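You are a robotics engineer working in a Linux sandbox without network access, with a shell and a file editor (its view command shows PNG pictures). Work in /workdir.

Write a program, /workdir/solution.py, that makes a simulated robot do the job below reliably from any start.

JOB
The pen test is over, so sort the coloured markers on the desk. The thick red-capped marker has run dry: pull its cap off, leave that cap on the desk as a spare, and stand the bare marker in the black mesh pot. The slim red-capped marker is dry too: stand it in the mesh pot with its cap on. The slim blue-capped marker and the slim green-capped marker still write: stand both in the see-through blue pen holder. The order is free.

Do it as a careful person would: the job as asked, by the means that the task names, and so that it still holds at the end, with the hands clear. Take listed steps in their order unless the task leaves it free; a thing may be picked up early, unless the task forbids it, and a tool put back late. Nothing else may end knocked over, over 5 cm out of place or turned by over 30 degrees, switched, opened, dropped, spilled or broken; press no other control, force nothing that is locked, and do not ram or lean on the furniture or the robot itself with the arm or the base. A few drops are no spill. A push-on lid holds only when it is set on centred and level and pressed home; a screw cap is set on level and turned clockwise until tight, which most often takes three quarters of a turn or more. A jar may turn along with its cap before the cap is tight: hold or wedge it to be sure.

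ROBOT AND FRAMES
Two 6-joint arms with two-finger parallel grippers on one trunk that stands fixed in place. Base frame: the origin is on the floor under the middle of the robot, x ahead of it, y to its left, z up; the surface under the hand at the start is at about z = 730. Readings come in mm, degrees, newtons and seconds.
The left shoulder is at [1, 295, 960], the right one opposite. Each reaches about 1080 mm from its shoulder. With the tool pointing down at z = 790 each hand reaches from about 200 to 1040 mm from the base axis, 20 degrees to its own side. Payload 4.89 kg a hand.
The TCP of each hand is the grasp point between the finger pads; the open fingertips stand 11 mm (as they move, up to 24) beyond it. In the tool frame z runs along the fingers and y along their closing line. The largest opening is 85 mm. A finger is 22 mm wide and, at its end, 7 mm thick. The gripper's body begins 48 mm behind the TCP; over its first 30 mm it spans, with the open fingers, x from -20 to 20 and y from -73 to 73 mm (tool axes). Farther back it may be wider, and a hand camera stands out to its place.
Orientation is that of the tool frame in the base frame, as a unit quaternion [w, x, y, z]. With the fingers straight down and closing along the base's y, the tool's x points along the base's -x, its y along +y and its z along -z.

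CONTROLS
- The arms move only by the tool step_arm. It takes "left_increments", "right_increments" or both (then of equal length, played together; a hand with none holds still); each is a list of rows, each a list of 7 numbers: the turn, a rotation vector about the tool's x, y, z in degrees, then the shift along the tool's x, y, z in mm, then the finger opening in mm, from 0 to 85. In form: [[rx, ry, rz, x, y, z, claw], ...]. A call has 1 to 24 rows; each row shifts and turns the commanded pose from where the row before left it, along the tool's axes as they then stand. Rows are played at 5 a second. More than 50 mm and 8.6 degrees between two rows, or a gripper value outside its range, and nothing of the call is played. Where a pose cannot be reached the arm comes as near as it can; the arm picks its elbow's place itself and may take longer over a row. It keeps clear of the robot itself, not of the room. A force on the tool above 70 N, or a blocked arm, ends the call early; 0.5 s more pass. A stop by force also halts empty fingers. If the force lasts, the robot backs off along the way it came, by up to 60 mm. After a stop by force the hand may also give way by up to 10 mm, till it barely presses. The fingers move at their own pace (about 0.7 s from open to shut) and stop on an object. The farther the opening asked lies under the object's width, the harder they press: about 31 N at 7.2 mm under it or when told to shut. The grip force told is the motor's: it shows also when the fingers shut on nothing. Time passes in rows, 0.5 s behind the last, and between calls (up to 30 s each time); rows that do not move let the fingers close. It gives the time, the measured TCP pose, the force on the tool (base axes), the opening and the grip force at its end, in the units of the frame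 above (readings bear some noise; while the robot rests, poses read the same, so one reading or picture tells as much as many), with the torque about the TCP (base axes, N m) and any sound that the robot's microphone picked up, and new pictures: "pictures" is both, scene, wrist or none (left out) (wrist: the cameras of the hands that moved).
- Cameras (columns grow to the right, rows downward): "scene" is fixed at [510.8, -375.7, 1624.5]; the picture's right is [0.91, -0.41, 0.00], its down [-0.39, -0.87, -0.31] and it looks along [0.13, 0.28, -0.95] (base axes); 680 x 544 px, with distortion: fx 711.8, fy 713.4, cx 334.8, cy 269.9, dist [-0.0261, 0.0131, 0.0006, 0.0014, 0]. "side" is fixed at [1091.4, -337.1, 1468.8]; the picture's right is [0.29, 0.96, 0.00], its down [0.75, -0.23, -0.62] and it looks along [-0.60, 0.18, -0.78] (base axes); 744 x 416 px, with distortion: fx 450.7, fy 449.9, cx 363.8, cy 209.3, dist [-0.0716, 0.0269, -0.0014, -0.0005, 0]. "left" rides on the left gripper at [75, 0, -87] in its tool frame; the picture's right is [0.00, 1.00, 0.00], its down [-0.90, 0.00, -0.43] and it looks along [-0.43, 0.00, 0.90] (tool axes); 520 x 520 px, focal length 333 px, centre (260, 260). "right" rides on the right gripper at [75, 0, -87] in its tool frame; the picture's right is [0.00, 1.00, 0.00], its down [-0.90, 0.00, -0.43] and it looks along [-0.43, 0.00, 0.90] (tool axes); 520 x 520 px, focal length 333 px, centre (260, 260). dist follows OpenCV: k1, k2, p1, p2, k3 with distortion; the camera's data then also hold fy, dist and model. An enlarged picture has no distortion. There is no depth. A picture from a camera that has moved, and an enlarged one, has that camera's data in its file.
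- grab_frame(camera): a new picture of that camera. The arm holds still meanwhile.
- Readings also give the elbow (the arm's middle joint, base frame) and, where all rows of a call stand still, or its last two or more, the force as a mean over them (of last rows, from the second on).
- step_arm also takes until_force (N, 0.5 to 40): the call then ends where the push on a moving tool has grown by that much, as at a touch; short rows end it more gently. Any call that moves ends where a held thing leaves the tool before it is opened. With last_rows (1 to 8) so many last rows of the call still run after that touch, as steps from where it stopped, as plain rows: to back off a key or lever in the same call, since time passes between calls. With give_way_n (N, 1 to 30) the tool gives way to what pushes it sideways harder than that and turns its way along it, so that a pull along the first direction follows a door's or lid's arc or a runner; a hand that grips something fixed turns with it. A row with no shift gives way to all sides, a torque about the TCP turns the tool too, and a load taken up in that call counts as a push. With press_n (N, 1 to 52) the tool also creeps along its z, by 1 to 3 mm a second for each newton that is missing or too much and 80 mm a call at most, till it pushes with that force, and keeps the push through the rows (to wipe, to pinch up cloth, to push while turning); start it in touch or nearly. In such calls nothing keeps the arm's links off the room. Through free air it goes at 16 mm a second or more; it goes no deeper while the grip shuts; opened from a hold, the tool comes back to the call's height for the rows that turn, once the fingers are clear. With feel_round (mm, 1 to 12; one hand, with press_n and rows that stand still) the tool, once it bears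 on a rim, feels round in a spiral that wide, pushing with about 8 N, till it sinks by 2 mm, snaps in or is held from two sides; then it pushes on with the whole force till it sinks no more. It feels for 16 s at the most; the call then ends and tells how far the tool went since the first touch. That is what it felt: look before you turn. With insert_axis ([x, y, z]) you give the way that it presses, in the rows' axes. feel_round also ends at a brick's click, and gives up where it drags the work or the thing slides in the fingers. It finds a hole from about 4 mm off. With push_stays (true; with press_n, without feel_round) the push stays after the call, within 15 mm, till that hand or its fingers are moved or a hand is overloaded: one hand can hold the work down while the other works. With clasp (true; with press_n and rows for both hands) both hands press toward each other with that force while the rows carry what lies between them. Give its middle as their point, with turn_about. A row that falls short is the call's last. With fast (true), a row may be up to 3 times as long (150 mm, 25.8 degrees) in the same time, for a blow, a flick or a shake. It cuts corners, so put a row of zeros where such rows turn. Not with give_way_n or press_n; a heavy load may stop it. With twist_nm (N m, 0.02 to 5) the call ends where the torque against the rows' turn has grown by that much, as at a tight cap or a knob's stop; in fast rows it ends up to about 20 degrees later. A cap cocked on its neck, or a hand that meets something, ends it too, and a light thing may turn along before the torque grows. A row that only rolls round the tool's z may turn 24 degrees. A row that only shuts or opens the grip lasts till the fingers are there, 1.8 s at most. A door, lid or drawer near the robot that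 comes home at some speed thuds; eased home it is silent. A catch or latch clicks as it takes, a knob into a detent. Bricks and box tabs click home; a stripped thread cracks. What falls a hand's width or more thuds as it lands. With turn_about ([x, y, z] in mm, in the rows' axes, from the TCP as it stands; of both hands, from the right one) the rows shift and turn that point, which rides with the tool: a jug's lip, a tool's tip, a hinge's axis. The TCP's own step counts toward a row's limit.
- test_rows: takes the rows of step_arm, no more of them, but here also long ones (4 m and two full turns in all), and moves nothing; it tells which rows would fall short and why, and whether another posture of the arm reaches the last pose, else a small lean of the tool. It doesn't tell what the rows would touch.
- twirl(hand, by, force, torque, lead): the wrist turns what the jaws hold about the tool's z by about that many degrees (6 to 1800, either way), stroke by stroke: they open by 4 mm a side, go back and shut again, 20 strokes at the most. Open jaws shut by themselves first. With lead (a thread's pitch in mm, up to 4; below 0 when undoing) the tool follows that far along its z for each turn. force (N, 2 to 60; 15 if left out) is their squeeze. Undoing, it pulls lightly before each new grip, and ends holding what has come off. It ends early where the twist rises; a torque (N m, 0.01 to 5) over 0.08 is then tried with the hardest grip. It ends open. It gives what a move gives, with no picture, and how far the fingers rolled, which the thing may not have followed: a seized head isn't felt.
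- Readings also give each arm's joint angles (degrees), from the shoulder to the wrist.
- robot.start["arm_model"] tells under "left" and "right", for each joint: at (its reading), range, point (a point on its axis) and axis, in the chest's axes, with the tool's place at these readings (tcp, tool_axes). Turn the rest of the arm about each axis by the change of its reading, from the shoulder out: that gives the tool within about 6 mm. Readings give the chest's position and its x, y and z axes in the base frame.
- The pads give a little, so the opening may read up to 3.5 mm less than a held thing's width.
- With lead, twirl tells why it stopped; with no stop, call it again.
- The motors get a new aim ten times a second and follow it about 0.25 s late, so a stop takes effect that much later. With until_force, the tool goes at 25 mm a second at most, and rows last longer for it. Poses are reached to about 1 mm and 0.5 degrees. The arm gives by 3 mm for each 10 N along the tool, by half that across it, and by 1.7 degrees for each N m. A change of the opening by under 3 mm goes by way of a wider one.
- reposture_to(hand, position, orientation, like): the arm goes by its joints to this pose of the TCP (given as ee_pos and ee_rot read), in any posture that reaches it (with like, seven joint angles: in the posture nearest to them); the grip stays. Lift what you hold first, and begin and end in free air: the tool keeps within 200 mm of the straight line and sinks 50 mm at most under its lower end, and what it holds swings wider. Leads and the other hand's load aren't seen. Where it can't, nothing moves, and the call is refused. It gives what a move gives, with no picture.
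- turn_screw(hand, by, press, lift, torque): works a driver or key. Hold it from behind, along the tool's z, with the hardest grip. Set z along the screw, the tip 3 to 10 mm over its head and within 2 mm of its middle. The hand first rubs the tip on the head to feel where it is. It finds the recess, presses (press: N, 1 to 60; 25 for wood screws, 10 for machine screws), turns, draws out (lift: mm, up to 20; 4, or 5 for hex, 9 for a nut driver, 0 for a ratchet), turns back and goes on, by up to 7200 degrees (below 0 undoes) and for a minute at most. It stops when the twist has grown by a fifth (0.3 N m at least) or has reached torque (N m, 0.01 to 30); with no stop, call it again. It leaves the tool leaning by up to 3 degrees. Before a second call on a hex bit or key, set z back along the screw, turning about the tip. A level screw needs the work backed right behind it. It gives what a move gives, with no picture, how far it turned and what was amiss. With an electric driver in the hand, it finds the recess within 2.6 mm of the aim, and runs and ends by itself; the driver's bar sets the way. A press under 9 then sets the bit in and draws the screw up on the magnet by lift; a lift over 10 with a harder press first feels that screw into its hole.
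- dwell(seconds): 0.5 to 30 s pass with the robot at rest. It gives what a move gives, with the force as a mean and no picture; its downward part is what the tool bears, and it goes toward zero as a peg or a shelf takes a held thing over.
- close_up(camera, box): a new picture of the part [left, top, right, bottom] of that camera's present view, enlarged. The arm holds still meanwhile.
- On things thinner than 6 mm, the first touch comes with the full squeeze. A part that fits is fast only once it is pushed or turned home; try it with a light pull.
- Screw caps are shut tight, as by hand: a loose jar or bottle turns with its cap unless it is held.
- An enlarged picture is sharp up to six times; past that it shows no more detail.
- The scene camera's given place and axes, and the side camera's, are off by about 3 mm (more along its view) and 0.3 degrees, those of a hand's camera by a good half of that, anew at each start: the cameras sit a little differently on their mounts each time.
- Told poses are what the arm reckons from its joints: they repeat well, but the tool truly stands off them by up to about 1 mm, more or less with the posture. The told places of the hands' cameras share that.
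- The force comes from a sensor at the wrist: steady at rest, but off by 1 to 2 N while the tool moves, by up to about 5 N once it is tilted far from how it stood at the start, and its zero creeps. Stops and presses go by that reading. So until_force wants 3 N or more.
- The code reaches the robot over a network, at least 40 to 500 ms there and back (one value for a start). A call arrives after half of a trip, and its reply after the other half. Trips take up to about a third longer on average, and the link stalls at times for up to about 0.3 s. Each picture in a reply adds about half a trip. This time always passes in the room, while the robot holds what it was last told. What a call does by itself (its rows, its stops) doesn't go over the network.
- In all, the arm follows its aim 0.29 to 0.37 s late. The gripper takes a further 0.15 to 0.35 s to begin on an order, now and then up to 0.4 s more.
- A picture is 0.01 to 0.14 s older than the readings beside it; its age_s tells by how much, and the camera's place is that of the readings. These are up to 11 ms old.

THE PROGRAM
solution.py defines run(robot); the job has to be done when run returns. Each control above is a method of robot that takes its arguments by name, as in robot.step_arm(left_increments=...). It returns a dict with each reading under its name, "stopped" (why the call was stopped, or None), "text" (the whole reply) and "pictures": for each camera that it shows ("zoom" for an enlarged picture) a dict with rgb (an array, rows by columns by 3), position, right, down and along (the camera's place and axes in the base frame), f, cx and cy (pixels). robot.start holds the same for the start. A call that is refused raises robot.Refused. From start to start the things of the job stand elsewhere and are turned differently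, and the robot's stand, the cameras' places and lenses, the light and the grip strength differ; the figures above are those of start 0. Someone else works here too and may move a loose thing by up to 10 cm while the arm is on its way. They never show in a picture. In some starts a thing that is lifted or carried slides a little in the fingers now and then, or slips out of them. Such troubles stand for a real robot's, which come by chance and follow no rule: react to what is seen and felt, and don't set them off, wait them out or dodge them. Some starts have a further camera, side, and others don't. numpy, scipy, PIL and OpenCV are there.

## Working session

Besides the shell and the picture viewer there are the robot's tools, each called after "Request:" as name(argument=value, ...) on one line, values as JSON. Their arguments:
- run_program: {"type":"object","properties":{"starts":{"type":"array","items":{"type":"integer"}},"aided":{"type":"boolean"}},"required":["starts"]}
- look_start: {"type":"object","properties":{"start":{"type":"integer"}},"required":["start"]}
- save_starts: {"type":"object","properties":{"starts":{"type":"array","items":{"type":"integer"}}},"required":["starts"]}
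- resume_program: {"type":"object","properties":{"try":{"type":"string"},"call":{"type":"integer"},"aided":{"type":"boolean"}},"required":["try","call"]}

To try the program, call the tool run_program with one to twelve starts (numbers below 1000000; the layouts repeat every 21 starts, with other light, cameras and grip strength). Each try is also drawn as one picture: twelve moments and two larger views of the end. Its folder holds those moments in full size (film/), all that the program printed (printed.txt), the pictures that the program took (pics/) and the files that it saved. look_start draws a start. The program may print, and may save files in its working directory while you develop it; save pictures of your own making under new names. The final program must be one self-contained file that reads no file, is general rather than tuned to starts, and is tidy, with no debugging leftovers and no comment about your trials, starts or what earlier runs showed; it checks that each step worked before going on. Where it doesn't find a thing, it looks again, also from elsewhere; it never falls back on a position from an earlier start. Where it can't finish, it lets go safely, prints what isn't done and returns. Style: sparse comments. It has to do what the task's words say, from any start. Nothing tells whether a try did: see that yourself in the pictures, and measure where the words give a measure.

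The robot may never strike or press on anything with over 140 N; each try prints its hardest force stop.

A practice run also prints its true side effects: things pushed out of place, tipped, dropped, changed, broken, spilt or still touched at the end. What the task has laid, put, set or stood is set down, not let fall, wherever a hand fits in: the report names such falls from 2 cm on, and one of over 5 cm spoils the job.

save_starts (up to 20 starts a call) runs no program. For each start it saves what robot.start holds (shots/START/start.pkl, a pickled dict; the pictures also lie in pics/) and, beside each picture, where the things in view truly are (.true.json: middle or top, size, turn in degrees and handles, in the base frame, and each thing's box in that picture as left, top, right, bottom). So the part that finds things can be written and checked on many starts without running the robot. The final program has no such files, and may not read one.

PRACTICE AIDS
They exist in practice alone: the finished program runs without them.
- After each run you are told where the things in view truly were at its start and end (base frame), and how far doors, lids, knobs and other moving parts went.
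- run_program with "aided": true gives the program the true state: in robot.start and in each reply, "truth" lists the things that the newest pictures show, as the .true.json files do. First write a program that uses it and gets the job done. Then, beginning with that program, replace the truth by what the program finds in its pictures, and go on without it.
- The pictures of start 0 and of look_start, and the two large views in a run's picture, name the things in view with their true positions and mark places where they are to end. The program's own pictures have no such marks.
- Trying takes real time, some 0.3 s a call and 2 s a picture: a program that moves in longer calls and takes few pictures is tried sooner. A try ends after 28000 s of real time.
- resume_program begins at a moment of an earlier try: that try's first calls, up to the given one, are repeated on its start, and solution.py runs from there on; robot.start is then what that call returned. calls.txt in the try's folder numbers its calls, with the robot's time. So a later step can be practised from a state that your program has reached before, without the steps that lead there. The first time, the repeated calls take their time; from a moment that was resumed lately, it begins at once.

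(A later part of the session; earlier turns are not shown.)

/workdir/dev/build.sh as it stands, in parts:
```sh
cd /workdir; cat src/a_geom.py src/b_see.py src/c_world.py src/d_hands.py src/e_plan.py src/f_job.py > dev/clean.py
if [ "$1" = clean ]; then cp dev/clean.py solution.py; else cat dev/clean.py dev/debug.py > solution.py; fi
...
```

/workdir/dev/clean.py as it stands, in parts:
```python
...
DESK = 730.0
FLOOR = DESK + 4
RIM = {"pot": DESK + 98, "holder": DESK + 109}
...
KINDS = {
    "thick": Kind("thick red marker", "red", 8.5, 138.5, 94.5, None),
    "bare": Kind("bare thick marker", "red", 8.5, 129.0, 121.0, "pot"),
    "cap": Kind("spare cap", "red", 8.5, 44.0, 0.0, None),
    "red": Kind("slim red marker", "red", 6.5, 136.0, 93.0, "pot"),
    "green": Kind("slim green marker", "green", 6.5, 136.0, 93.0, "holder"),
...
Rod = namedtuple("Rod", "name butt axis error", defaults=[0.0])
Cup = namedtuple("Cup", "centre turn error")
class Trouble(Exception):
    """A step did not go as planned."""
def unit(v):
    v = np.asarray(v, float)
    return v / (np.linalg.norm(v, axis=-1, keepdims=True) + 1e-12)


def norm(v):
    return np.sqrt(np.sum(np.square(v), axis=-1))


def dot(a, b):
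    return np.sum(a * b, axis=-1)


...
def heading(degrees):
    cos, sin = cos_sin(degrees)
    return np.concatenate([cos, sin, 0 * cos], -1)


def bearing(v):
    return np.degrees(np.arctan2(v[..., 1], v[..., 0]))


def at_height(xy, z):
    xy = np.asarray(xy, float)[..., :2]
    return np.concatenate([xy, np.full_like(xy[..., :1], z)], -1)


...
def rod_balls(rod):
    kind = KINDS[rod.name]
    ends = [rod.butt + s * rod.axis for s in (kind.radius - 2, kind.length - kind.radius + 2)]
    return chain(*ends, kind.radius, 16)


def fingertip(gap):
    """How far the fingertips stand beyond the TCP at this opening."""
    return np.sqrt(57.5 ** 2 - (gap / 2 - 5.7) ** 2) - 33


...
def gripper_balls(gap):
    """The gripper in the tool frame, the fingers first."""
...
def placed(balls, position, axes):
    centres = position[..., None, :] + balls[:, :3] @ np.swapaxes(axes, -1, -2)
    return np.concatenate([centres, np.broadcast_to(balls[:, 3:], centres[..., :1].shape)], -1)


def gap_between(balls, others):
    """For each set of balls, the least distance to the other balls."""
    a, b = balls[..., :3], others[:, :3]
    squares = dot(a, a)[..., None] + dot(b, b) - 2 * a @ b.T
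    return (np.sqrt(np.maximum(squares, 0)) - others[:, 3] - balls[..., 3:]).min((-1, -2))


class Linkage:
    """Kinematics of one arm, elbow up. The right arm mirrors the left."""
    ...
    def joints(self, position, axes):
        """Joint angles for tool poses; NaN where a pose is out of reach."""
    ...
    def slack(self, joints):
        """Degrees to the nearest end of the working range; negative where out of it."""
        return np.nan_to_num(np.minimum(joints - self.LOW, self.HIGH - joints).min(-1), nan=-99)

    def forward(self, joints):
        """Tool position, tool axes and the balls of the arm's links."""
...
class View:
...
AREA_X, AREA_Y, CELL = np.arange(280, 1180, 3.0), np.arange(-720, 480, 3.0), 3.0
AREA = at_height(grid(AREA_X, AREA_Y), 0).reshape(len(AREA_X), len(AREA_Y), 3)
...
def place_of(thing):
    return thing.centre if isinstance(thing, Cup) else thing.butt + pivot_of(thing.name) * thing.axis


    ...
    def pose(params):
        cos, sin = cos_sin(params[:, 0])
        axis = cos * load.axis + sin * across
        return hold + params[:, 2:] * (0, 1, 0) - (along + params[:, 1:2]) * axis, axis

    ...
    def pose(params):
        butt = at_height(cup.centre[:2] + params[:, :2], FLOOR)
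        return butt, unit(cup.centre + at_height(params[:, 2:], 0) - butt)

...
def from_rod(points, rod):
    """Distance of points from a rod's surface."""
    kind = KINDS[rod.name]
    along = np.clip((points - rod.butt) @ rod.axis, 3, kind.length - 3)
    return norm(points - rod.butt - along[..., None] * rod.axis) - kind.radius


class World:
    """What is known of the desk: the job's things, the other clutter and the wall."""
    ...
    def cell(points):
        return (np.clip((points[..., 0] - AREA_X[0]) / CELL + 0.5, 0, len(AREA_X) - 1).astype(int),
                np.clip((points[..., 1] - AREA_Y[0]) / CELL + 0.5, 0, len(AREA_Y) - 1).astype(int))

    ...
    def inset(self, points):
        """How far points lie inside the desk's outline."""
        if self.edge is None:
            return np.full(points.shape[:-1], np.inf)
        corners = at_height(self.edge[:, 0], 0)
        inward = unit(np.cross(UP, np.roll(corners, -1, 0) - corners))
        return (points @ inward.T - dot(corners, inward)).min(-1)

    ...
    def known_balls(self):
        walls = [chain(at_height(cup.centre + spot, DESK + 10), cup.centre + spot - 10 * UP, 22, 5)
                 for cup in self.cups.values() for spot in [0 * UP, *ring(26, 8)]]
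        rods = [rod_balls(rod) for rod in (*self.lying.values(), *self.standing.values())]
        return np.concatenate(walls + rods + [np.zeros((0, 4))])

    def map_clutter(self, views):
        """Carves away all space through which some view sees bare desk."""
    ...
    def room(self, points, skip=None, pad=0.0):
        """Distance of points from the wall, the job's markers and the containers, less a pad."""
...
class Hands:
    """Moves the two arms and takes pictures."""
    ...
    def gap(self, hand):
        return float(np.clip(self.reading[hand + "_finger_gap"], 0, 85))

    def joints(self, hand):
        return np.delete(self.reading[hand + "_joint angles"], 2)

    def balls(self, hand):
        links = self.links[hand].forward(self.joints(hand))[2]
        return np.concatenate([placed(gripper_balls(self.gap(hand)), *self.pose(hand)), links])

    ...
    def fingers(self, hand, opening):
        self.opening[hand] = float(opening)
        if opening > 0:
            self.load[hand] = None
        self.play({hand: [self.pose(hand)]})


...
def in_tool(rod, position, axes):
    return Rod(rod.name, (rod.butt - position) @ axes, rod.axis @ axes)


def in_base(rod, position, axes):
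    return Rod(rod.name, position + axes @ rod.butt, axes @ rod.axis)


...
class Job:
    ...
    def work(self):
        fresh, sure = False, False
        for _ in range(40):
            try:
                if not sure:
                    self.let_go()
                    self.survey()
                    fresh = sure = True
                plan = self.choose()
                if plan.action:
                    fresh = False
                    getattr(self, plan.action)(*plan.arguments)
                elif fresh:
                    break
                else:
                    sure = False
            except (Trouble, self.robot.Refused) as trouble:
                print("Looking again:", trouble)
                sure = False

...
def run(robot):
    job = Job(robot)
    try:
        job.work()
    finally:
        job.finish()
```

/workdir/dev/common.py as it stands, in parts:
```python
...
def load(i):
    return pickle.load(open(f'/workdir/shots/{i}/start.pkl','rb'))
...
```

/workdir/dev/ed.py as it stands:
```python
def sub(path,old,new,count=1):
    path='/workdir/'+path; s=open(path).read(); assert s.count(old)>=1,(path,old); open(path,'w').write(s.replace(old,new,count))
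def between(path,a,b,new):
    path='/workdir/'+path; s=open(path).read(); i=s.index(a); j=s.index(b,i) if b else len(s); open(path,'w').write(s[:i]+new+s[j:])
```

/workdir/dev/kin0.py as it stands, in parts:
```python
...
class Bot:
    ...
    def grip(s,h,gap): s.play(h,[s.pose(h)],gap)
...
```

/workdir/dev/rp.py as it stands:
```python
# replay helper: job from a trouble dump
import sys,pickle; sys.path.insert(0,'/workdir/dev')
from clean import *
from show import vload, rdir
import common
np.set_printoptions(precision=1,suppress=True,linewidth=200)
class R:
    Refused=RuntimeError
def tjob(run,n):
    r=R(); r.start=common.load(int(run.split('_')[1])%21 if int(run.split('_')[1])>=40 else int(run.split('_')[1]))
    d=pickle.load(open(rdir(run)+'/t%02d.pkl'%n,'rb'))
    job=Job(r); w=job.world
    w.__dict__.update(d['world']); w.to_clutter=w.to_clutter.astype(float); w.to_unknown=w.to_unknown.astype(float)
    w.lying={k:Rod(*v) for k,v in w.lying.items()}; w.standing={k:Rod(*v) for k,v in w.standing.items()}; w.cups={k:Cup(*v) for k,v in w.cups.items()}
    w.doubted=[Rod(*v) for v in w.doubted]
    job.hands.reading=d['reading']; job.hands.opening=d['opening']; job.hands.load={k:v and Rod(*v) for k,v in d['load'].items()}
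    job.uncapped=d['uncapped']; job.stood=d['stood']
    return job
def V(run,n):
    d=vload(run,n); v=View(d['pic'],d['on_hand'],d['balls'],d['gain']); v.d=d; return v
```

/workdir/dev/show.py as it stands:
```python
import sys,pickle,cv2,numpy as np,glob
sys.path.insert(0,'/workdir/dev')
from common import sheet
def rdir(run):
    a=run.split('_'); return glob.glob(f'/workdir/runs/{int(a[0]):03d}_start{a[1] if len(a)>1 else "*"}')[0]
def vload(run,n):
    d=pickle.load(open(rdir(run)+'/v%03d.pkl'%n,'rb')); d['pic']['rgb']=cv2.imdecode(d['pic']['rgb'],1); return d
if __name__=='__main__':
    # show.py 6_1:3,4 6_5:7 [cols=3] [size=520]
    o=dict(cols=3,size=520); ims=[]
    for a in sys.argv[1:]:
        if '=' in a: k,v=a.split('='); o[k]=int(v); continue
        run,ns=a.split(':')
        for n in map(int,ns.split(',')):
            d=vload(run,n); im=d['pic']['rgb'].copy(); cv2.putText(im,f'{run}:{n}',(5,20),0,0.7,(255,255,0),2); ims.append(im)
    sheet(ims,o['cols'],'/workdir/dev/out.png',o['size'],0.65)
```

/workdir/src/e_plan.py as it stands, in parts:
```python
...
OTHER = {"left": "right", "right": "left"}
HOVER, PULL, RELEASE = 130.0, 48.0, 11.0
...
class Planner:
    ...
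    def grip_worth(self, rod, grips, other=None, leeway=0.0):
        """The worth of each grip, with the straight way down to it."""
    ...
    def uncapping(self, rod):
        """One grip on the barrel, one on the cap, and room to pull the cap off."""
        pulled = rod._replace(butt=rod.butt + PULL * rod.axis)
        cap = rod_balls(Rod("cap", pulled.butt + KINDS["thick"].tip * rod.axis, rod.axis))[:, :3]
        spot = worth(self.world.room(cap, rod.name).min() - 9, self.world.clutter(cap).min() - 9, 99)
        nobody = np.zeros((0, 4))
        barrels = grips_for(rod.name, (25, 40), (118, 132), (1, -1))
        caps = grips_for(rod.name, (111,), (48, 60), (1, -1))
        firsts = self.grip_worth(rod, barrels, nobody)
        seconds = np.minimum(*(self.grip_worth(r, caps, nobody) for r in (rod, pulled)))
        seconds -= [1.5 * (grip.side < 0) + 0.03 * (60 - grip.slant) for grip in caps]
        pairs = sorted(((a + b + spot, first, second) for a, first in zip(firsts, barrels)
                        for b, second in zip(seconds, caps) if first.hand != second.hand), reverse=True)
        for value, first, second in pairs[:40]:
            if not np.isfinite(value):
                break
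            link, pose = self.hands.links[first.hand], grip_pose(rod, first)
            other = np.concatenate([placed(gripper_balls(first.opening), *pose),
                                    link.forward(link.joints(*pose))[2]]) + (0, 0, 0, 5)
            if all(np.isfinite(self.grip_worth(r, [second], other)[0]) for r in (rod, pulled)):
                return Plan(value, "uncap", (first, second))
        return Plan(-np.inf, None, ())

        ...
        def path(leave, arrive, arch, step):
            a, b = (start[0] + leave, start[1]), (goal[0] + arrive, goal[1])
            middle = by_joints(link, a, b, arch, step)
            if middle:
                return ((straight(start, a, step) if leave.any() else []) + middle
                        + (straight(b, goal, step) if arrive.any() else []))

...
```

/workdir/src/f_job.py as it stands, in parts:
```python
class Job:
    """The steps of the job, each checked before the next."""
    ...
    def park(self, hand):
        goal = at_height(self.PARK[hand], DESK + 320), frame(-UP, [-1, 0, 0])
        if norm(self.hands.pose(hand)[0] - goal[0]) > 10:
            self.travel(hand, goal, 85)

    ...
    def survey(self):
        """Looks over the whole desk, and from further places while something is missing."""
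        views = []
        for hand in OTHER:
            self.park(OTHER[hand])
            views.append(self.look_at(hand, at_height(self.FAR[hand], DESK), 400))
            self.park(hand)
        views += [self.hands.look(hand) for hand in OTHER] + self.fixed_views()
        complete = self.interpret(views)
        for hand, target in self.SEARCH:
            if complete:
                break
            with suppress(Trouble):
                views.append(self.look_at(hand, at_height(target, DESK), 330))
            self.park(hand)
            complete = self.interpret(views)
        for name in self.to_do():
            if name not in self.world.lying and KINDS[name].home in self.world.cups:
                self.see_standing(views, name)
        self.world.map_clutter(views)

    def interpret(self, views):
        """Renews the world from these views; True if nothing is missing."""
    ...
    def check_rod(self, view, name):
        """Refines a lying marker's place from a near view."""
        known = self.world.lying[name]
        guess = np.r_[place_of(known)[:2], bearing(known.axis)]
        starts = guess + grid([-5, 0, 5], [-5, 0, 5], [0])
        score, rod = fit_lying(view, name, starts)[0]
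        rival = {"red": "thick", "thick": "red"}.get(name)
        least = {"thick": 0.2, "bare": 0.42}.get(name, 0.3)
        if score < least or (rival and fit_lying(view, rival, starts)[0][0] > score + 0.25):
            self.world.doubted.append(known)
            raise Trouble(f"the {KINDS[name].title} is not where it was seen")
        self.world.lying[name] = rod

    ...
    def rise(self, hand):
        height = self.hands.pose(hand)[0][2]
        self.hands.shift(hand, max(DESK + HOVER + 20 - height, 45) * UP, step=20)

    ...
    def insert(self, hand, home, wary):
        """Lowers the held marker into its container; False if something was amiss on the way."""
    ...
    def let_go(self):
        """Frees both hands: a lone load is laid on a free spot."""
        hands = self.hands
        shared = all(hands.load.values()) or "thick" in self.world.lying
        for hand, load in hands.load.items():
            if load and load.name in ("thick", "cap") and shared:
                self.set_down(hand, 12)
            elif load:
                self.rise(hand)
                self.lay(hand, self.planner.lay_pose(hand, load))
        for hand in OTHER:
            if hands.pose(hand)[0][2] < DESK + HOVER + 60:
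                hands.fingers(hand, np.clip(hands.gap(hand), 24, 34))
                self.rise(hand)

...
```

```bash
cd /workdir; cat > dev/t14.py <<'EOF'
from rp import *
r=R(); r.start=common.load(1); job=Job(r); h=job.hands
h.reading={'left_ee_pos':[510.9,240.3,1049.0],'left_ee_rot':[-0.004,0,1,-0.002],'left_finger_gap':85.2,'left_joint angles':[5.6,-1.7,0.0,105.5,103.4,89.8,5.7],
'right_ee_pos':[431.9,163.0,909.0],'right_ee_rot':[0.31,0.471,0.807,-0.179],'right_finger_gap':32.8,'right_joint angles':[58.1,46.0,0.0,62.9,85.7,126.0,126.3]}
a,b=h.balls('right'),h.balls('left')
D=norm(a[:,None,:3]-b[None,:,:3])-a[:,None,3]-b[None,:,3]
print(D.min(), len(gripper_balls(30)), len(a))
for k in np.argsort(D.ravel())[:400:40]:
    i,j=np.unravel_index(k,D.shape); print(i,a[i],j,b[j],D[i,j].round(1))
print(h.pose('right'))
EOF
cd dev; python3 t14.py
```

```text
8.921254938226625 111 136
129 [ 394.2  168.8 1128.2   48. ] 110 [ 430.7  240.7 1147.6   26. ] 8.9
106 [ 359.6  289.7 1071.4   41. ] 110 [ 430.7  240.7 1147.6   26. ] 48.2
127 [ 411.6  158.  1128.2   50. ] 40 [ 518.2  177.9 1084.     7.5] 59.6
127 [ 411.6  158.  1128.2   50. ] 104 [ 512.3  241.  1220.7   41. ] 68.9
129 [ 394.2  168.8 1128.2   48. ] 95 [ 491.9  260.5 1153.1   12. ] 76.3
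128 [ 424.3  150.1 1128.2   48. ] 92 [ 499.9  262.7 1109.     7.5] 81.4
104 [ 375.   262.6 1036.7   41. ] 25 [ 502.8  286.8 1040.7    4. ] 85.1
129 [ 394.2  168.8 1128.2   48. ] 7 [ 510.9  193.8 1055.     4. ] 88.0
97 [421.9 220.3 999.7  12. ] 13 [ 503.   193.9 1062.1    4. ] 89.7
126 [ 387.1  118.6 1144.    50. ] 42 [ 518.3  177.9 1104.9    7.5] 91.7
(array([431.9, 163. , 909. ]), array([[-0.4,  0.9,  0.3],
       [ 0.6,  0.5, -0.6],
       [-0.7,  0. , -0.7]]))
```

```bash
cd /workdir; python3 - <<'EOF'
import sys; sys.path.insert(0,'dev')
from ed import *
sub('src/e_plan.py','''        firsts = self.grip_worth(rod, barrels, nobody)
''','''        crossing = [rod.axis[1] * self.hands.links[grip.hand].mirror[1] for grip in barrels]
        firsts = self.grip_worth(rod, barrels) - 6 * np.maximum(crossing, 0)
''')
sub('src/f_job.py','''        for hand in OTHER:
            if hands.pose(hand)[0][2] < DESK + HOVER + 60:
                hands.fingers(hand, np.clip(hands.gap(hand), 24, 34))
                self.rise(hand)
''','''        for hand in OTHER:
            if hands.pose(hand)[0][2] < DESK + HOVER + 60:
                with suppress(Trouble):
                    hands.fingers(hand, np.clip(hands.gap(hand), 24, 34))
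                    self.rise(hand)
        for hand in OTHER:
            with suppress(Trouble):
                self.park(hand)
''')
sub('src/f_job.py','"""Frees both hands: a lone load is laid on a free spot."""','"""Frees and parks both hands; a lone load is laid on a free spot."""')
EOF
sh dev/build.sh
cat > dev/mkworlds.py <<'EOF'
from rp import *
import glob
out={}
for d in sorted(glob.glob('/workdir/runs/00[69]_*')+glob.glob('/workdir/runs/010_*')):
    s=int(d.split('start')[1]); run='%d_%d'%(int(d.split('/')[-1][:3]),s)
    r=R(); r.start=common.load(s); job=Job(r)
    n=4+len(job.hands.fixed_cameras); vs=[V(run,k) for k in range(1,n+1)]
    ok=job.interpret(vs); job.world.map_clutter(vs); w=job.world
    st={k:v for k,v in r.start.items() if k not in('pictures','truth')}; st['pictures']={k:None for k in r.start['pictures']}
    out[s]=dict(start=st,lying={k:tuple(v) for k,v in w.lying.items()},cups={k:tuple(v) for k,v in w.cups.items()},wall=w.wall,edge=w.edge,to_clutter=w.to_clutter.astype(np.float16),to_unknown=w.to_unknown.astype(np.float16))
    print(s,ok,[v.centre[:2] for v in w.cups.values()],w.wall,flush=True)
pickle.dump(out,open('/workdir/dev/worlds.pkl','wb'))
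EOF
cd dev; python3 mkworlds.py; python3 -c "
import common; s=common.load(0); print(s['arm_model']['left']['range'], s['arm_model']['right']['range'])"
```

```text
0 True [array([ 680.1, -103.5]), array([ 851.5, -184.2])] -576.0
1 True [array([491.8, -85.9]), array([ 799.8, -235.4])] -630.0
2 True [array([ 781.6, -120.1]), array([ 900.6, -183.5])] -579.0
3 True [array([ 712.2, -112.4]), array([ 899.7, -182.1])] -579.0
4 True [array([ 768.6, -122.9]), array([ 900.6, -187.6])] -579.0
5 True [array([800.6, 133.7]), array([ 801.5, -183.5])] -579.0
10 True [array([ 753.6, -138.5]), array([ 901.3, -234. ])] -630.0
11 True [array([921.3, 129.8]), array([ 901.7, -186.5])] -582.0
12 True [array([ 764.7, -116.9]), array([ 900.4, -185.2])] -579.0
13 True [array([ 617. , -103.5]), array([ 802. , -187.2])] -579.0
14 True [array([ 679.8, -114.3]), array([ 850.4, -185.2])] -579.0
15 True [array([584.8,  22.7]), array([ 848.1, -233.6])] -627.0
16 True [array([ 657.4, -109. ]), array([ 902.2, -183.7])] -579.0
17 True [array([790.4,  90.2]), array([ 926.1, -352.2])] -579.0
6 True [array([ 667.3, -128.5]), array([ 965.8, -337.4])] -570.0
7 True [array([ 700. , -123.2]), array([ 850.8, -185. ])] -579.0
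8 True [array([922.7,  72.7]), array([ 852.7, -235. ])] -627.0
9 True [array([ 769. , -180.6]), array([ 901.9, -236.1])] -627.0
18 True [array([ 681.8, -110.8]), array([ 849.3, -185.6])] -576.0
19 True [array([859.1,  34.5]), array([ 852.3, -236.1])] -633.0
20 True [array([ 635.1, -169.9]), array([ 899.7, -234. ])] -630.0
[[-170.0, 170.0], [-95.0, 112.0], [0.0, 0.0], [2.0, 164.0], [-66.0, 273.0], [-170.0, 170.0], [-175.0, 175.0]] [[-170.0, 170.0], [-95.0, 112.0], [0.0, 0.0], [2.0, 164.0], [-66.0, 273.0], [-170.0, 170.0], [-175.0, 175.0]]
```

```bash
cd /workdir/dev; cat > fake.py <<'EOF'
# kinematic stand-in for the robot, with perception replaced by truth + noise
import sys,pickle,time,io,contextlib,traceback; sys.path.insert(0,'/workdir/dev')
import clean as C
from clean import *
np.set_printoptions(precision=1,suppress=True,linewidth=200)
WORLDS=pickle.load(open('/workdir/dev/worlds.pkl','rb'))
S=None
class Refused(Exception): pass
class Sim:
    Refused=Refused
    def __init__(s,seed):
        s.rng=rng=np.random.default_rng(seed); s.W=W=WORLDS[seed%21]; s.events=[]; s.calls=0; s.knocks=[]
        s.start=dict(W['start']); w=s.w=World(); w.wall=W['wall']; w.edge=W['edge']; w.to_clutter=W['to_clutter'].astype(float); w.to_unknown=W['to_unknown'].astype(float)
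        w.lying={k:Rod(*v) for k,v in W['lying'].items()}; w.cups={k:Cup(*v) for k,v in W['cups'].items()}
        s.free0=w.to_unknown.copy()
        known=w.known_balls(); near=np.zeros(AREA.shape[:2],bool)
        for b in known: near|=norm(AREA[...,:2]-b[:2])<b[3]+14
        w.to_unknown=CELL*ndimage.distance_transform_edt((w.to_unknown>0)|near)
        mode=seed//21%4; s.pslip=(0,0,0.25,0.15)[mode]; s.pmove=(0,0,0,0.15)[mode]
        if mode:
            s.move_cup('pot',None)
            if rng.random()<0.4: s.move_cup('holder',None)
        s.links={h:Linkage(s.start,h) for h in OTHER}; s.held=dict.fromkeys(OTHER); s.gap=dict.fromkeys(OTHER,85.); s.slip=dict.fromkeys(OTHER,1e9)
        s.pose={}
        for h in OTHER:
            q=s.start[h+'_ee_rot']; s.pose[h]=(np.array(s.start[h+'_ee_pos'],float),Rotation.from_quat([*q[1:],q[0]]).as_matrix())
    def move_cup(s,name,far):
        w=s.w; c=w.cups[name]
        for _ in range(400):
            p=at_height([s.rng.uniform(490,950),s.rng.uniform(-380,150)],RIM[name]) if far is None else c.centre+s.rng.uniform(30,far)*heading(s.rng.uniform(0,360))
            q=at_height(p,740)[None]
            if w.to_unknown[World.cell(p)]>46 and min([from_rod(q,r)[0] for r in w.lying.values()]+[99])>(70 if far is None else 55) and all(norm((p-o.centre)[:2])>(130 if far is None else 100) for k,o in w.cups.items() if k!=name) and w.inset(p)>60 and p[0]<975:
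                for k,r in w.standing.items():
                    if KINDS[k].home==name: w.standing[k]=r._replace(butt=r.butt+p-c.centre)
                w.cups[name]=Cup(p,s.rng.uniform(0,90) if far is None else c.turn,2.); return
    def land(s,name,at,far):
        w=s.w; k=KINDS[name]; w.lying.pop(name,None)
        for i in range(3000):
            ax=heading(s.rng.uniform(0,360)); m=at_height(at,DESK+k.radius)+s.rng.uniform(0,far+i*.1)*heading(s.rng.uniform(0,360))
            r=Rod(name,m-k.length/2*ax,ax); line=rod_balls(r)[:,:3]
            if w.room(line).min()>k.radius+1 and w.to_unknown[World.cell(line)].min()>6: w.lying[name]=r; return
        raise RuntimeError('no landing')
    def balls(s,h,pose):
        l=s.links[h]; return np.concatenate([placed(gripper_balls(s.gap[h]),*pose),l.forward(l.joints(*pose))[2]])
    def reading(s,stopped=None,heard=None):
        r=dict(stopped=stopped,heard=heard,clock=s.calls)
        for h in OTHER:
            p,a=s.pose[h]; x,y,z,w=Rotation.from_matrix(a).as_quat()
            r.update({h+'_ee_pos':p+s.rng.normal(0,.2,3),h+'_ee_rot':[w,x,y,z],h+'_finger_gap':s.gap[h],h+'_joint angles':np.insert(s.links[h].joints(p,a),2,0)})
        return r
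    def fingers(s,h,o):
        w=s.w; p,a=s.pose[h]
        if s.held[h] and o>5:
            r=in_base(s.held[h],p,a); s.held[h]=None; k=KINDS[r.name]
            if s.held[OTHER[h]] and s.held[OTHER[h]].name==r.name: pass
            elif r.axis[2]>.7:
                if k.home and norm((r.butt-w.cups[k.home].centre)[:2])<40 and r.butt[2]<FLOOR+20: w.standing[r.name]=r._replace(butt=at_height(r.butt,FLOOR))
                else: s.knocks.append(('let fall',r.name,r.butt.round())); s.land(r.name,r.butt,60)
            else:
                if r.butt[2]>DESK+25: s.knocks.append(('let fall',r.name,r.butt.round()))
                w.lying[r.name]=Rod(r.name,at_height(r.butt,DESK+k.radius),unit(r.axis*(1,1,0)))
        if not s.held[h] and o==0 and s.gap[h]>5:
            tip=p+(fingertip(20)-6)*a[:,2]; cands=dict(w.lying)
            if s.held[OTHER[h]]: r=in_base(s.held[OTHER[h]],*s.pose[OTHER[h]]); cands[r.name]=r
            for n,r in cands.items():
                if from_rod(tip[None],r)[0]<4:
                    t=in_tool(r,p,a); s.held[h]=Rod(n,t.butt*(1,0,1),unit(t.axis*(1,0,1))); w.lying.pop(n,None); s.gap[h]=2*KINDS[n].radius
                    s.slip[h]=s.rng.integers(3,25) if s.rng.random()<s.pslip else 1e9
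        if not s.held[h]: s.gap[h]=o
    def step_arm(s,until_force=None,pictures=None,**rows):
        s.calls+=1; w=s.w; heard=None; aim=dict(s.pose)
        if s.calls>2500: raise RuntimeError('too many calls')
        rows={k.split('_')[0]:np.array(v) for k,v in rows.items()}
        for v in rows.values():
            if len(v)>24 or norm(v[:,:3]).max()>8.6 or norm(v[:,3:6]).max()>50 or not np.isfinite(v).all(): s.events.append('refused'); raise Refused('row too long')
        for i in range(len(v)):
            for h,v in rows.items():
                p,a=aim[h]; aim[h]=new=(p+a@v[i,3:6],a@Rotation.from_rotvec(v[i,:3],degrees=True).as_matrix())
                s.fingers(h,v[i,6]); j=s.links[h].joints(*new)
                if not s.links[h].slack(j)>-14: s.events.append('unreachable'); continue
                b=s.balls(h,new)
                if gap_between(b[None],s.balls(OTHER[h],s.pose[OTHER[h]]))[0]<8: s.events.append('arm-arm'); continue
                lb=rod_balls(in_base(s.held[h],*new)) if s.held[h] else np.zeros((0,4))
                low=min((b[:,2]-b[:,3]).min()+1,(lb[:,2]-lb[:,3]-(2 if len(lb) and in_base(s.held[h],*new).axis[2]>.7 else 0)).min(initial=1e9))-DESK
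                if low<-.5 and new[0][2]<s.pose[h][0][2]-.5:
                    s.pose[h]=(at_height(new[0],min(new[0][2]-low,s.pose[h][0][2])),new[1])
                    if not until_force: s.knocks.append(('desk',h))
                    return s.reading('force',heard)
                al=np.concatenate([b,lb]); lying,w.lying=w.lying,{}
                r1=w.room(b[:,:3])-b[:,3]; r2=w.room(lb[:,:3],'holder' if len(lb) and norm((lb[0,:3]-w.cups['holder'].centre)[:2])<40 else None)-lb[:,3]; w.lying=lying
                if r1.min()<-2.5 or r2.min(initial=9)<-7:
                    s.knocks.append(('touch' if until_force else 'HIT',h,round(r1.min()),round(r2.min(initial=9)),[f.name for f in traceback.extract_stack()][-6:-2]))
                    if until_force: return s.reading('force',heard)
                s.pose[h]=new
                if all(s.held.values()) and s.held[h].name=='thick' and norm(in_base(s.held[h],*new).butt-in_base(s.held[OTHER[h]],*s.pose[OTHER[h]]).butt)>9:
                    heard='pop'; t=s.held[h]; s.held[h]=Rod('cap',t.butt+94.5*t.axis,t.axis); s.held[OTHER[h]]=s.held[OTHER[h]]._replace(name='bare')
                if s.held[h] and new[0][2]>DESK+35:
                    s.slip[h]-=1
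                    if s.slip[h]<0:
                        r=in_base(s.held[h],*new); s.held[h]=None; s.gap[h]=0; s.land(r.name,r.butt+60*r.axis,60); s.events.append('slip '+r.name); return s.reading('left',heard)
        return s.reading(None,heard)
class FV:
    on_hand=True; r=None
    def __init__(s,cam): s.cam=cam
    def unmasked(s): return s
    def sample(s,im,p): return np.zeros(p.shape[:-1])
def noisy(r,e): 
    return Rod(r.name,r.butt+at_height(S.rng.normal(0,e,2),0),heading(bearing(r.axis)+S.rng.normal(0,.4*e)),2*e)
def truth(name):
    for h in OTHER:
        if S.held[h] and S.held[h].name==name and name=='thick': r=in_base(S.held[h],*S.pose[h]); return Rod(name,at_height(r.butt,DESK+8.5),unit(r.axis*(1,1,0)))
    return S.w.lying.get(name)
C.Hands.look=lambda s,cam:FV(cam)
C.find_lying=lambda v,n:[(.8,noisy(truth(n),1.5))] if truth(n) else []
def _fit(v,n,starts):
    r=truth(n)
    return [(.8,noisy(r,.7))] if r and norm(place_of(r)[:2]-starts[4,:2])<14 and dot(r.axis,heading(starts[4,2]))>.97 else [(0.,None)]
C.fit_lying=_fit
def _cup(v,n,near=None):
    c=S.w.cups[n]; c=Cup(c.centre+at_height(S.rng.normal(0,1.2,2),0),c.turn,2.5)
    return [(.8,c)] if near is None or norm(c.centre-near.centre)<14 else [(0.,near)]
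C.find_cup=_cup
C.find_standing=lambda vs,n,cup:(.9,S.w.standing[n]) if n in S.w.standing else (0.,None)
C.find_held=lambda v,load,pat,p,a:(.8,S.held[v.cam])
C.print_on=lambda *a:[0]
C.rim_in_place=lambda v,n,c:.8*(norm(c.centre-S.w.cups[n].centre)<6)
def _od(w,v): w.edge,w.wall=S.w.edge,S.w.wall
def _mc(w,v):
    w.to_clutter=S.w.to_clutter; free=S.w.to_unknown>0
    for b in w.known_balls(): free&=(AREA_X[:,None]-b[0])**2+(AREA_Y-b[1])**2>(b[3]+6)**2
    w.to_unknown=CELL*ndimage.distance_transform_edt(free)
C.World.outline_desk=_od; C.World.map_clutter=_mc
_ch=C.Job.choose
def _choose(j):
    p=_ch(j); S.plans.append((p.action,round(float(p.value),1)))
    if VERB: print('choose',p)
    if p.action and S.rng.random()<S.pmove:
        n=str(S.rng.choice([*S.w.lying,'pot','holder'])); S.events.append('moved '+n)
        if n in RIM: S.move_cup(n,100)
        else: r=S.w.lying[n]; S.land(n,r.butt+60*r.axis,100)
    return p
C.Job.choose=_choose
VERB=False
def one(seed):
    global S
    S=Sim(seed); S.plans=[]; out=io.StringIO(); t=time.time(); err=''
    with contextlib.redirect_stdout(sys.stdout if VERB else out):
        try: C.run(S)
        except Exception: err=traceback.format_exc()[-700:]
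    ok=set(S.w.standing)=={'bare','red','green','blue'} and 'cap' in S.w.lying and not err
    from collections import Counter
    msgs=Counter(l.replace('Looking again: ','') for l in out.getvalue().splitlines())
    print(seed,'OK' if ok else 'FAIL','KNOCK' if S.knocks else '','calls',S.calls,'%ds'%(time.time()-t),'worst',min([v for a,v in S.plans if a]+[0]),'steps',len(S.plans),dict(Counter(S.events)),dict(msgs),S.knocks[:2],err,flush=True)
if __name__=='__main__':
    if len(sys.argv)==2: VERB=True; one(int(sys.argv[1]))
    else:
        for seed in range(*map(int,sys.argv[1:])): one(seed)
EOF
export OMP_NUM_THREADS=1 OPENBLAS_NUM_THREADS=1; (timeout 400 python3 fake.py 0 21 2 > /tmp/a.txt & timeout 400 python3 fake.py 1 21 2 > /tmp/b.txt; wait); cat /tmp/a.txt /tmp/b.txt | cut -c1-600
```

```text
0 OK  calls 158 35s worst -4.3 steps 10 {} {} [] 
2 OK  calls 158 21s worst -3.7 steps 10 {} {} [] 
4 OK  calls 158 27s worst -3.4 steps 10 {} {} [] 
6 OK  calls 126 12s worst -6.9 steps 8 {} {} [] 
8 OK  calls 142 15s worst -6.0 steps 9 {} {} [] 
10 OK  calls 144 15s worst -3.2 steps 9 {} {} [] 
12 OK  calls 158 32s worst -3.1 steps 10 {} {} [] 
14 OK  calls 158 30s worst -4.1 steps 10 {} {} [] 
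16 OK  calls 142 17s worst -7.1 steps 9 {} {} [] 
18 OK  calls 158 26s worst -5.7 steps 10 {} {} [] 
20 OK  calls 142 14s worst -4.1 steps 9 {} {} [] 
1 OK  calls 144 19s worst -4.8 steps 9 {} {} [] 
3 OK  calls 142 17s worst -5.3 steps 9 {} {} [] 
5 OK  calls 142 22s worst -3.5 steps 9 {} {} [] 
7 OK  calls 158 56s worst -9.1 steps 10 {} {} [] 
9 OK  calls 158 29s worst -7.1 steps 10 {} {} [] 
11 OK  calls 142 18s worst -5.7 steps 9 {} {} [] 
13 OK  calls 142 24s worst -8.2 steps 9 {} {} [] 
15 OK  calls 142 29s worst -3.0 steps 9 {} {} [] 
17 OK  calls 126 11s worst -3.9 steps 8 {} {} [] 
19 OK  calls 142 19s worst -3.5 steps 9 {} {} [] 
```

```bash
cd /workdir/dev; export OMP_NUM_THREADS=1 OPENBLAS_NUM_THREADS=1; (timeout 3000 python3 fake.py 21 168 2 > /tmp/a.txt & timeout 3000 python3 fake.py 22 168 2 > /tmp/b.txt; wait); cat /tmp/a.txt /tmp/b.txt | wc -l
```

```text
Still running in the background as job /tmp/bash_jobs.1000/1c493d44febb (pid 4061).
```

```bash
cat /tmp/a.txt /tmp/b.txt | wc -l; cat /tmp/a.txt /tmp/b.txt | grep -v "{} {} \[\]" | sed 's/np.float64//g; s/ marker left the fingers/ slip/g; s/is not where it was seen/gone/g' | cut -c1-520
```

```text
106
25 OK  calls 143 16s worst -3.4 steps 8 {} {'the left hand finds no place to look from': 1} [] 
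43 OK  calls 142 15s worst -3.2 steps 9 {'slip red': 1, 'slip green': 1} {'the slim red slip': 1, 'the slim green slip': 1} [] 
45 OK  calls 181 19s worst -6.4 steps 11 {'arm-arm': 3, 'slip blue': 1} {'no clear way for the left hand': 1, 'the slim blue slip': 1} [] 
47 OK  calls 159 24s worst -10.1 steps 10 {'slip red': 1, 'slip blue': 1} {'the slim red slip': 1, 'the slim blue slip': 1} [] 
49 OK  calls 193 20s worst -7.8 steps 12 {'slip green': 2, 'slip blue': 1} {'the slim green slip': 2, 'the slim blue slip': 1} [] 
53 FAIL  calls 159 35s worst -15.0 steps 10 {'slip bare': 1, 'slip green': 1} {'the bare thick slip': 1, 'the slim green slip': 1, 'Not done: bare thick marker': 1} [] 
55 OK  calls 159 18s worst -8.2 steps 10 {'slip thick': 1, 'slip green': 1} {'the thick red slip': 1, 'the slim green slip': 1} [] 
57 OK  calls 189 42s worst -12.7 steps 12 {'slip red': 1, 'slip blue': 1} {'the slim red slip': 1, 'the slim blue slip': 1} [] 
59 OK  calls 160 14s worst -5.3 steps 10 {'slip blue': 2} {'the slim blue slip': 2} [] 
61 OK  calls 161 24s worst -5.5 steps 10 {'slip red': 2} {'the slim red slip': 2} [] 
63 OK  calls 160 17s worst -2.8 steps 11 {'slip red': 1, 'moved green': 1, 'moved blue': 1} {'the slim red slip': 1, 'the slim green marker gone': 1, 'the slim blue marker gone': 1} [] 
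65 OK  calls 150 15s worst -6.5 steps 10 {'moved blue': 1} {'the slim blue marker gone': 1} [] 
67 OK  calls 158 17s worst -7.6 steps 11 {'moved holder': 2} {'the holder gone': 2} [] 
69 OK  calls 150 22s worst -7.0 steps 10 {'moved blue': 2} {'the slim blue marker gone': 1} [] 
71 OK  calls 182 20s worst -4.6 steps 12 {'slip bare': 1, 'moved blue': 1, 'moved holder': 1} {'the bare thick slip': 1, 'the holder gone': 1} [] 
73 OK  calls 251 36s worst -8.2 steps 15 {'moved blue': 1, 'slip bare': 1, 'moved bare': 1, 'slip blue': 1, 'moved cap': 1} {'the bare thick slip': 1, 'the bare thick marker gone': 1, 'the slim blue slip': 1, 'no clear way for the left hand': 2} [] 
75 OK  calls 190 33s worst -7.1 steps 13 {'moved pot': 1, 'slip green': 1, 'moved holder': 1, 'moved cap': 1} {'the pot gone': 1, 'the slim green slip': 1, 'the holder gone': 1} [] 
77 OK  calls 185 22s worst -8.8 steps 12 {'slip bare': 2, 'moved pot': 1} {'the bare thick slip': 2, 'the pot gone': 1} [] 
81 OK  calls 158 21s worst -8.7 steps 11 {'moved holder': 1} {'the holder gone': 1, 'no room to grip the slim green marker': 1} [] 
83 OK  calls 200 33s worst -8.6 steps 13 {'slip bare': 1, 'moved red': 1, 'slip red': 1, 'slip green': 1, 'slip blue': 1} {'the bare thick slip': 1, 'the slim red marker gone': 1, 'the slim red slip': 1, 'the slim green slip': 1, 'the slim blue slip': 1} [] 
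127 OK  calls 158 36s worst -13.2 steps 10 {'slip bare': 1, 'slip red': 1} {'the bare thick slip': 1, 'the slim red slip': 1} [] 
129 OK  calls 159 24s worst -6.0 steps 10 {'slip thick': 1, 'slip red': 1} {'the thick red slip': 1, 'the slim red slip': 1} [] 
42 OK  calls 211 49s worst -3.9 steps 13 {'slip red': 3} {'the slim red slip': 3} [] 
44 OK  calls 207 64s worst -15.0 steps 13 {'slip bare': 1, 'slip green': 1} {'the bare thick slip': 1, 'the slim green slip': 1} [] 
46 FAIL KNOCK calls 185 45s worst -11.9 steps 8 {'slip bare': 1, 'unreachable': 93} {'the bare thick slip': 1, 'no clear way for the left hand': 3, 'the left hand fell short': 30, 'Not done: bare thick marker': 1, 'Not done: slim red marker': 1} [('let fall', 'bare', array([ 628., -298.,  735.]))] 
48 OK  calls 191 33s worst -4.2 steps 12 {'slip thick': 1, 'slip bare': 1, 'slip green': 1} {'the thick red slip': 1, 'the bare thick slip': 1, 'the slim green slip': 1} [] 
50 OK  calls 159 28s worst -3.9 steps 10 {'slip bare': 1} {'the bare thick slip': 1} [] 
52 OK  calls 158 26s worst -6.0 steps 10 {'slip bare': 1} {'the bare thick slip': 1} [] 
54 OK  calls 160 25s worst -2.9 steps 10 {'slip thick': 1} {'the thick red slip': 1} [] 
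58 OK  calls 235 21s worst -6.2 steps 15 {'slip green': 1, 'slip blue': 3} {'the slim green slip': 1, 'the slim blue slip': 3} [] 
60 OK  calls 190 27s worst -6.9 steps 12 {'slip bare': 1, 'slip blue': 1} {'the bare thick slip': 1, 'the slim blue slip': 1} [] 
62 OK  calls 241 23s worst -33.2 steps 15 {'slip green': 3, 'slip blue': 1} {'the slim green slip': 3, 'the slim blue slip': 1} [] 
66 OK  calls 151 22s worst -4.5 steps 10 {'moved green': 1} {'the slim green marker gone': 1} [] 
68 OK  calls 175 23s worst -5.3 steps 12 {'moved bare': 1, 'moved cap': 1, 'slip blue': 1, 'moved blue': 1} {'the bare thick marker gone': 1, 'the slim blue slip': 1, 'the slim blue marker gone': 1} [] 
72 OK  calls 252 37s worst -10.7 steps 16 {'slip thick': 1, 'moved blue': 1, 'slip blue': 2} {'the thick red slip': 1, 'the slim blue marker gone': 1, 'the slim blue slip': 2} [] 
74 OK  calls 161 28s worst -5.7 steps 10 {'slip green': 1} {'the slim green slip': 1} [] 
76 OK  calls 207 48s worst -7.4 steps 14 {'slip thick': 1, 'moved pot': 2, 'slip blue': 1} {'the thick red slip': 1, 'the pot gone': 2, 'the slim blue slip': 1} [] 
78 OK  calls 179 28s worst -3.6 steps 11 {'slip thick': 1, 'moved green': 1, 'slip red': 1, 'slip green': 1} {'the thick red slip': 1, 'the slim red slip': 1, 'the slim green slip': 1} [] 
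80 OK  calls 157 12s worst -5.2 steps 10 {'slip green': 1, 'moved cap': 1} {'the slim green slip': 1} [] 
```

```bash
cd /workdir/dev; cat > fv.py <<'EOF'
import fake, sys, traceback
from fake import *
TI=C.Trouble.__init__
def ti(s,*a):
    Exception.__init__(s,*a); S=fake.S
    print('TROUBLE',*a,[f.name for f in traceback.extract_stack()][-6:-1],*[(h,S.pose[h][0],S.pose[h][1][:,2],S.links[h].joints(*S.pose[h])) for h in OTHER])
    fr=sys._getframe(1)
    if 'goal' in fr.f_locals: g=fr.f_locals['goal']; print('  goal',g[0],g[1][:,2],fr.f_locals['link'].joints(*g))
C.Trouble.__init__=ti
class F:
    def __init__(s): s.n=0
    def write(s,t): sys.__stdout__.write(t.replace('np.float64','').replace('array',''))
    def flush(s): pass
sys.stdout=F(); fake.VERB=True; one(int(sys.argv[1])); print(fake.S.w.cups,fake.S.w.lying)
EOF
export OMP_NUM_THREADS=1 OPENBLAS_NUM_THREADS=1; python3 fv.py 46 | cut -c1-330 | awk 'NR<26 || /FAIL|Cup/'; python3 fv.py 53 | cut -c1-400 | tail -14
```

```text
choose Plan(value=(-0.95), action='shift', arguments=(Grip(hand='left', along=(70.0), slant=(120.0), side=(1.0), roll=(0.0), opening=(33.0)), Rod(name='thick', butt=([ 570.8, -109.2,  738.5]), axis=([ 1., -0.,  0.]), error=0.0)))
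choose Plan(value=(0.0), action='uncap', arguments=(Grip(hand='left', along=(40.0), slant=(118.0), side=(1.0), roll=(0.0), opening=(33.0)), Grip(hand='right', along=(111.0), slant=(60.0), side=(1.0), roll=(0.0), opening=(33.0))))
choose Plan(value=(-0.6900588724047518), action='stand', arguments=('bare', Grip(hand='right', along=(83.0), slant=(52.0), side=(1.0), roll=(0.0), opening=(33.0))))
TROUBLE the bare thick marker left the fingers ['work', 'stand', 'insert', 'travel', 'play'] ('left', ([ 509.9,  239.8, 1049.8]), ([ 0., -0., -1.]), ([  5.8,  -2. , 105.7, 103.7,  90. ,   5.8])) ('right', ([ 528.7, -325.3,  944.8]), ([-0.5, -0.4, -0.8]), ([  6.1,  22.2,  92.9,  81.8, 111.8, 143.4]))
Looking again: the bare thick marker left the fingers
choose Plan(value=(-2.0908381362821933), action='shift', arguments=(Grip(hand='right', along=(60.0), slant=(120.0), side=(1.0), roll=(0.0), opening=(29.0)), Rod(name='green', butt=([ 482. , -141.5,  736.5]), axis=([1., 0., 0.]), error=0.0)))
choose Plan(value=(-0.9909070168819875), action='stand', arguments=('green', Grip(hand='right', along=(116.0), slant=(45.0), side=(1.0), roll=(0.0), opening=(29.0))))
choose Plan(value=(-2.2226498969662547), action='stand', arguments=('blue', Grip(hand='right', along=(116.0), slant=(68.0), side=(1.0), roll=(0.0), opening=(29.0))))
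choose Plan(value=(-11.940185145272125), action='shift', arguments=(Grip(hand='right', along=(20.0), slant=(105.0), side=(-1.0), roll=(-9.0), opening=(33.0)), Rod(name='bare', butt=([ 472.3, -213.4,  738.5]), axis=([0.7, 0.7, 0. ]), error=0.0)))
choose Plan(value=(-0.6900588724047385), action='stand', arguments=('bare', Grip(hand='left', along=(83.0), slant=(52.0), side=(1.0), roll=(0.0), opening=(33.0))))
TROUBLE no clear way for the left hand ['work', 'stand', 'insert', 'travel', 'route'] ('left', ([ 626.4, -301.6,  973. ]), ([-0.3, -0.6, -0.8]), ([ 33.5,  60.4,  32. ,  95.4,  50.1, -85.4])) ('right', ([ 510. , -330. , 1049.9]), ([ 0.,  0., -1.]), ([ -5.7,  -5.7, 109.1, 103.4,  90. ,  -5.7]))
  goal [ 518.9 -325.6  944.5] [ 0.7  0.2 -0.7] [ 60.3  56.8  47.7 118.3 132.2  69.9]
Looking again: no clear way for the left hand
TROUBLE no clear way for the left hand ['work', 'let_go', 'lay', 'travel', 'route'] ('left', ([ 626.4, -301.6, 1018. ]), ([-0.3, -0.6, -0.8]), ([ 33.5,  60.6,  25. ,  88.6,  50.1, -85.4])) ('right', ([ 510. , -330. , 1049.9]), ([ 0.,  0., -1.]), ([ -5.7,  -5.7, 109.1, 103.4,  90. ,  -5.7]))
  goal [ 503.7 -168.2  785.4] [ 0.3  0.5 -0.8] [ 53.2  56.8  61.8 101.4 124.5 -61.4]
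Looking again: no clear way for the left hand
TROUBLE no clear way for the left hand ['work', 'let_go', 'lay', 'travel', 'route'] ('left', ([ 626.4, -301.6, 1063. ]), ([-0.3, -0.6, -0.8]), ([ 33.5,  63.6,  12.5,  79. ,  50.1, -85.4])) ('right', ([ 510. , -330. , 1049.9]), ([ 0.,  0., -1.]), ([ -5.7,  -5.7, 109.1, 103.4,  90. ,  -5.7]))
  goal [ 503.7 -168.2  785.4] [ 0.3  0.5 -0.8] [ 53.2  56.8  61.8 101.4 124.5 -61.4]
Looking again: no clear way for the left hand
TROUBLE the left hand fell short ['let_go', 'rise', 'shift', 'line', 'play'] ('left', ([ 626.4, -301.6, 1063. ]), ([-0.3, -0.6, -0.8]), ([ 33.5,  63.6,  12.5,  79. ,  50.1, -85.4])) ('right', ([ 510. , -330. , 1049.9]), ([ 0.,  0., -1.]), ([ -5.7,  -5.7, 109.1, 103.4,  90. ,  -5.7]))
Looking again: the left hand fell short
TROUBLE the left hand fell short ['let_go', 'rise', 'shift', 'line', 'play'] ('left', ([ 626.4, -301.6, 1063. ]), ([-0.3, -0.6, -0.8]), ([ 33.5,  63.6,  12.5,  79. ,  50.1, -85.4])) ('right', ([ 510. , -330. , 1049.9]), ([ 0.,  0., -1.]), ([ -5.7,  -5.7, 109.1, 103.4,  90. ,  -5.7]))
Looking again: the left hand fell short
TROUBLE the left hand fell short ['let_go', 'rise', 'shift', 'line', 'play'] ('left', ([ 626.4, -301.6, 1063. ]), ([-0.3, -0.6, -0.8]), ([ 33.5,  63.6,  12.5,  79. ,  50.1, -85.4])) ('right', ([ 510. , -330. , 1049.9]), ([ 0.,  0., -1.]), ([ -5.7,  -5.7, 109.1, 103.4,  90. ,  -5.7]))
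Looking again: the left hand fell short
46 FAIL KNOCK calls 185 62s worst -11.9 steps 8 {'slip bare': 1, 'unreachable': 93} {} [('let fall', 'bare', ([ 628., -298.,  735.]))] 
{'pot': Cup(centre=([ 520.6, -324.3,  828. ]), turn=35.10851948806761, error=2.0), 'holder': Cup(centre=([605.8,  66.8, 839. ]), turn=0.6364315787214103, error=2.0)} {'red': Rod(name='red', butt=([ 678.8, -200.8,  736.5]), axis=([1., 0., 0.]), error=(3.5721699587988724)), 'cap': Rod(name='cap', butt=([ 713.5, -111.9,  738.5]), a
TROUBLE the bare thick marker left the fingers ['work', 'stand', 'insert', 'travel', 'play'] ('left', ([ 510.1,  240.2, 1049.9]), ([ 0., -0., -1.]), ([  5.7,  -2. , 105.7, 103.7,  90. ,   5.7])) ('right', ([478.1,   2.6, 942.7]), ([-0.3,  0.5, -0.8]), ([  17.5,   19. ,  102.9,  109.3,   53.8, -105.2]))
Looking again: the bare thick marker left the fingers
choose Plan(value=(-2.1190797570888718), action='shift', arguments=(Grip(hand='right', along=(60.0), slant=(120.0), side=(1.0), roll=(0.0), opening=(29.0)), Rod(name='green', butt=([ 522.3, -146. ,  736.5]), axis=([0.8, 0.5, 0. ]), error=0.0)))
TROUBLE the slim green marker left the fingers ['lay', 'set_down', 'shift', 'line', 'play'] ('left', ([ 510. ,  240. , 1050.2]), ([ 0., -0., -1.]), ([  5.8,  -2. , 105.7, 103.7,  90. ,   5.8])) ('right', ([ 563.2, -120.5,  766.5]), ([ 0.4,  0.3, -0.9]), ([ 13.7,  35.8, 128.1, 192.7,  81. , -16. ]))
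Looking again: the slim green marker left the fingers
choose Plan(value=(-1.0189342173422893), action='stand', arguments=('green', Grip(hand='right', along=(116.0), slant=(45.0), side=(1.0), roll=(0.0), opening=(29.0))))
choose Plan(value=(-5.711182100642932), action='stand', arguments=('blue', Grip(hand='right', along=(112.0), slant=(68.0), side=(1.0), roll=(0.0), opening=(29.0))))
choose Plan(value=(-15.01), action='shift', arguments=(Grip(hand='right', along=(70.0), slant=(120.0), side=(1.0), roll=(0.0), opening=(29.0)), Rod(name='red', butt=([ 580.8, -226.5,  736.5]), axis=([ 0.9, -0.5,  0. ]), error=0.0)))
choose Plan(value=(-14.06), action='stand', arguments=('red', Grip(hand='right', along=(106.0), slant=(60.0), side=(1.0), roll=(0.0), opening=(29.0))))
choose Plan(value=-inf, action=None, arguments=())
choose Plan(value=-inf, action=None, arguments=())
Not done: bare thick marker
53 FAIL  calls 159 54s worst -15.0 steps 10 {'slip bare': 1, 'slip green': 1} {} [] 
{'pot': Cup(centre=([495.1,   1. , 828. ]), turn=29.801447203589568, error=2.0), 'holder': Cup(centre=([ 901.7, -186.5,  839. ]), turn=(37.5008025), error=(3.0704983739312017))} {'cap': Rod(name='cap', butt=([ 714.4, -107.4,  738.5]), axis=([ 1.,  0., -0.]), error=0.0), 'bare': Rod(name='bare', butt=([448.9,  57.2, 738.5]), axis=([ 1. , -0.1,  0. ]), error=0.0)}
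```

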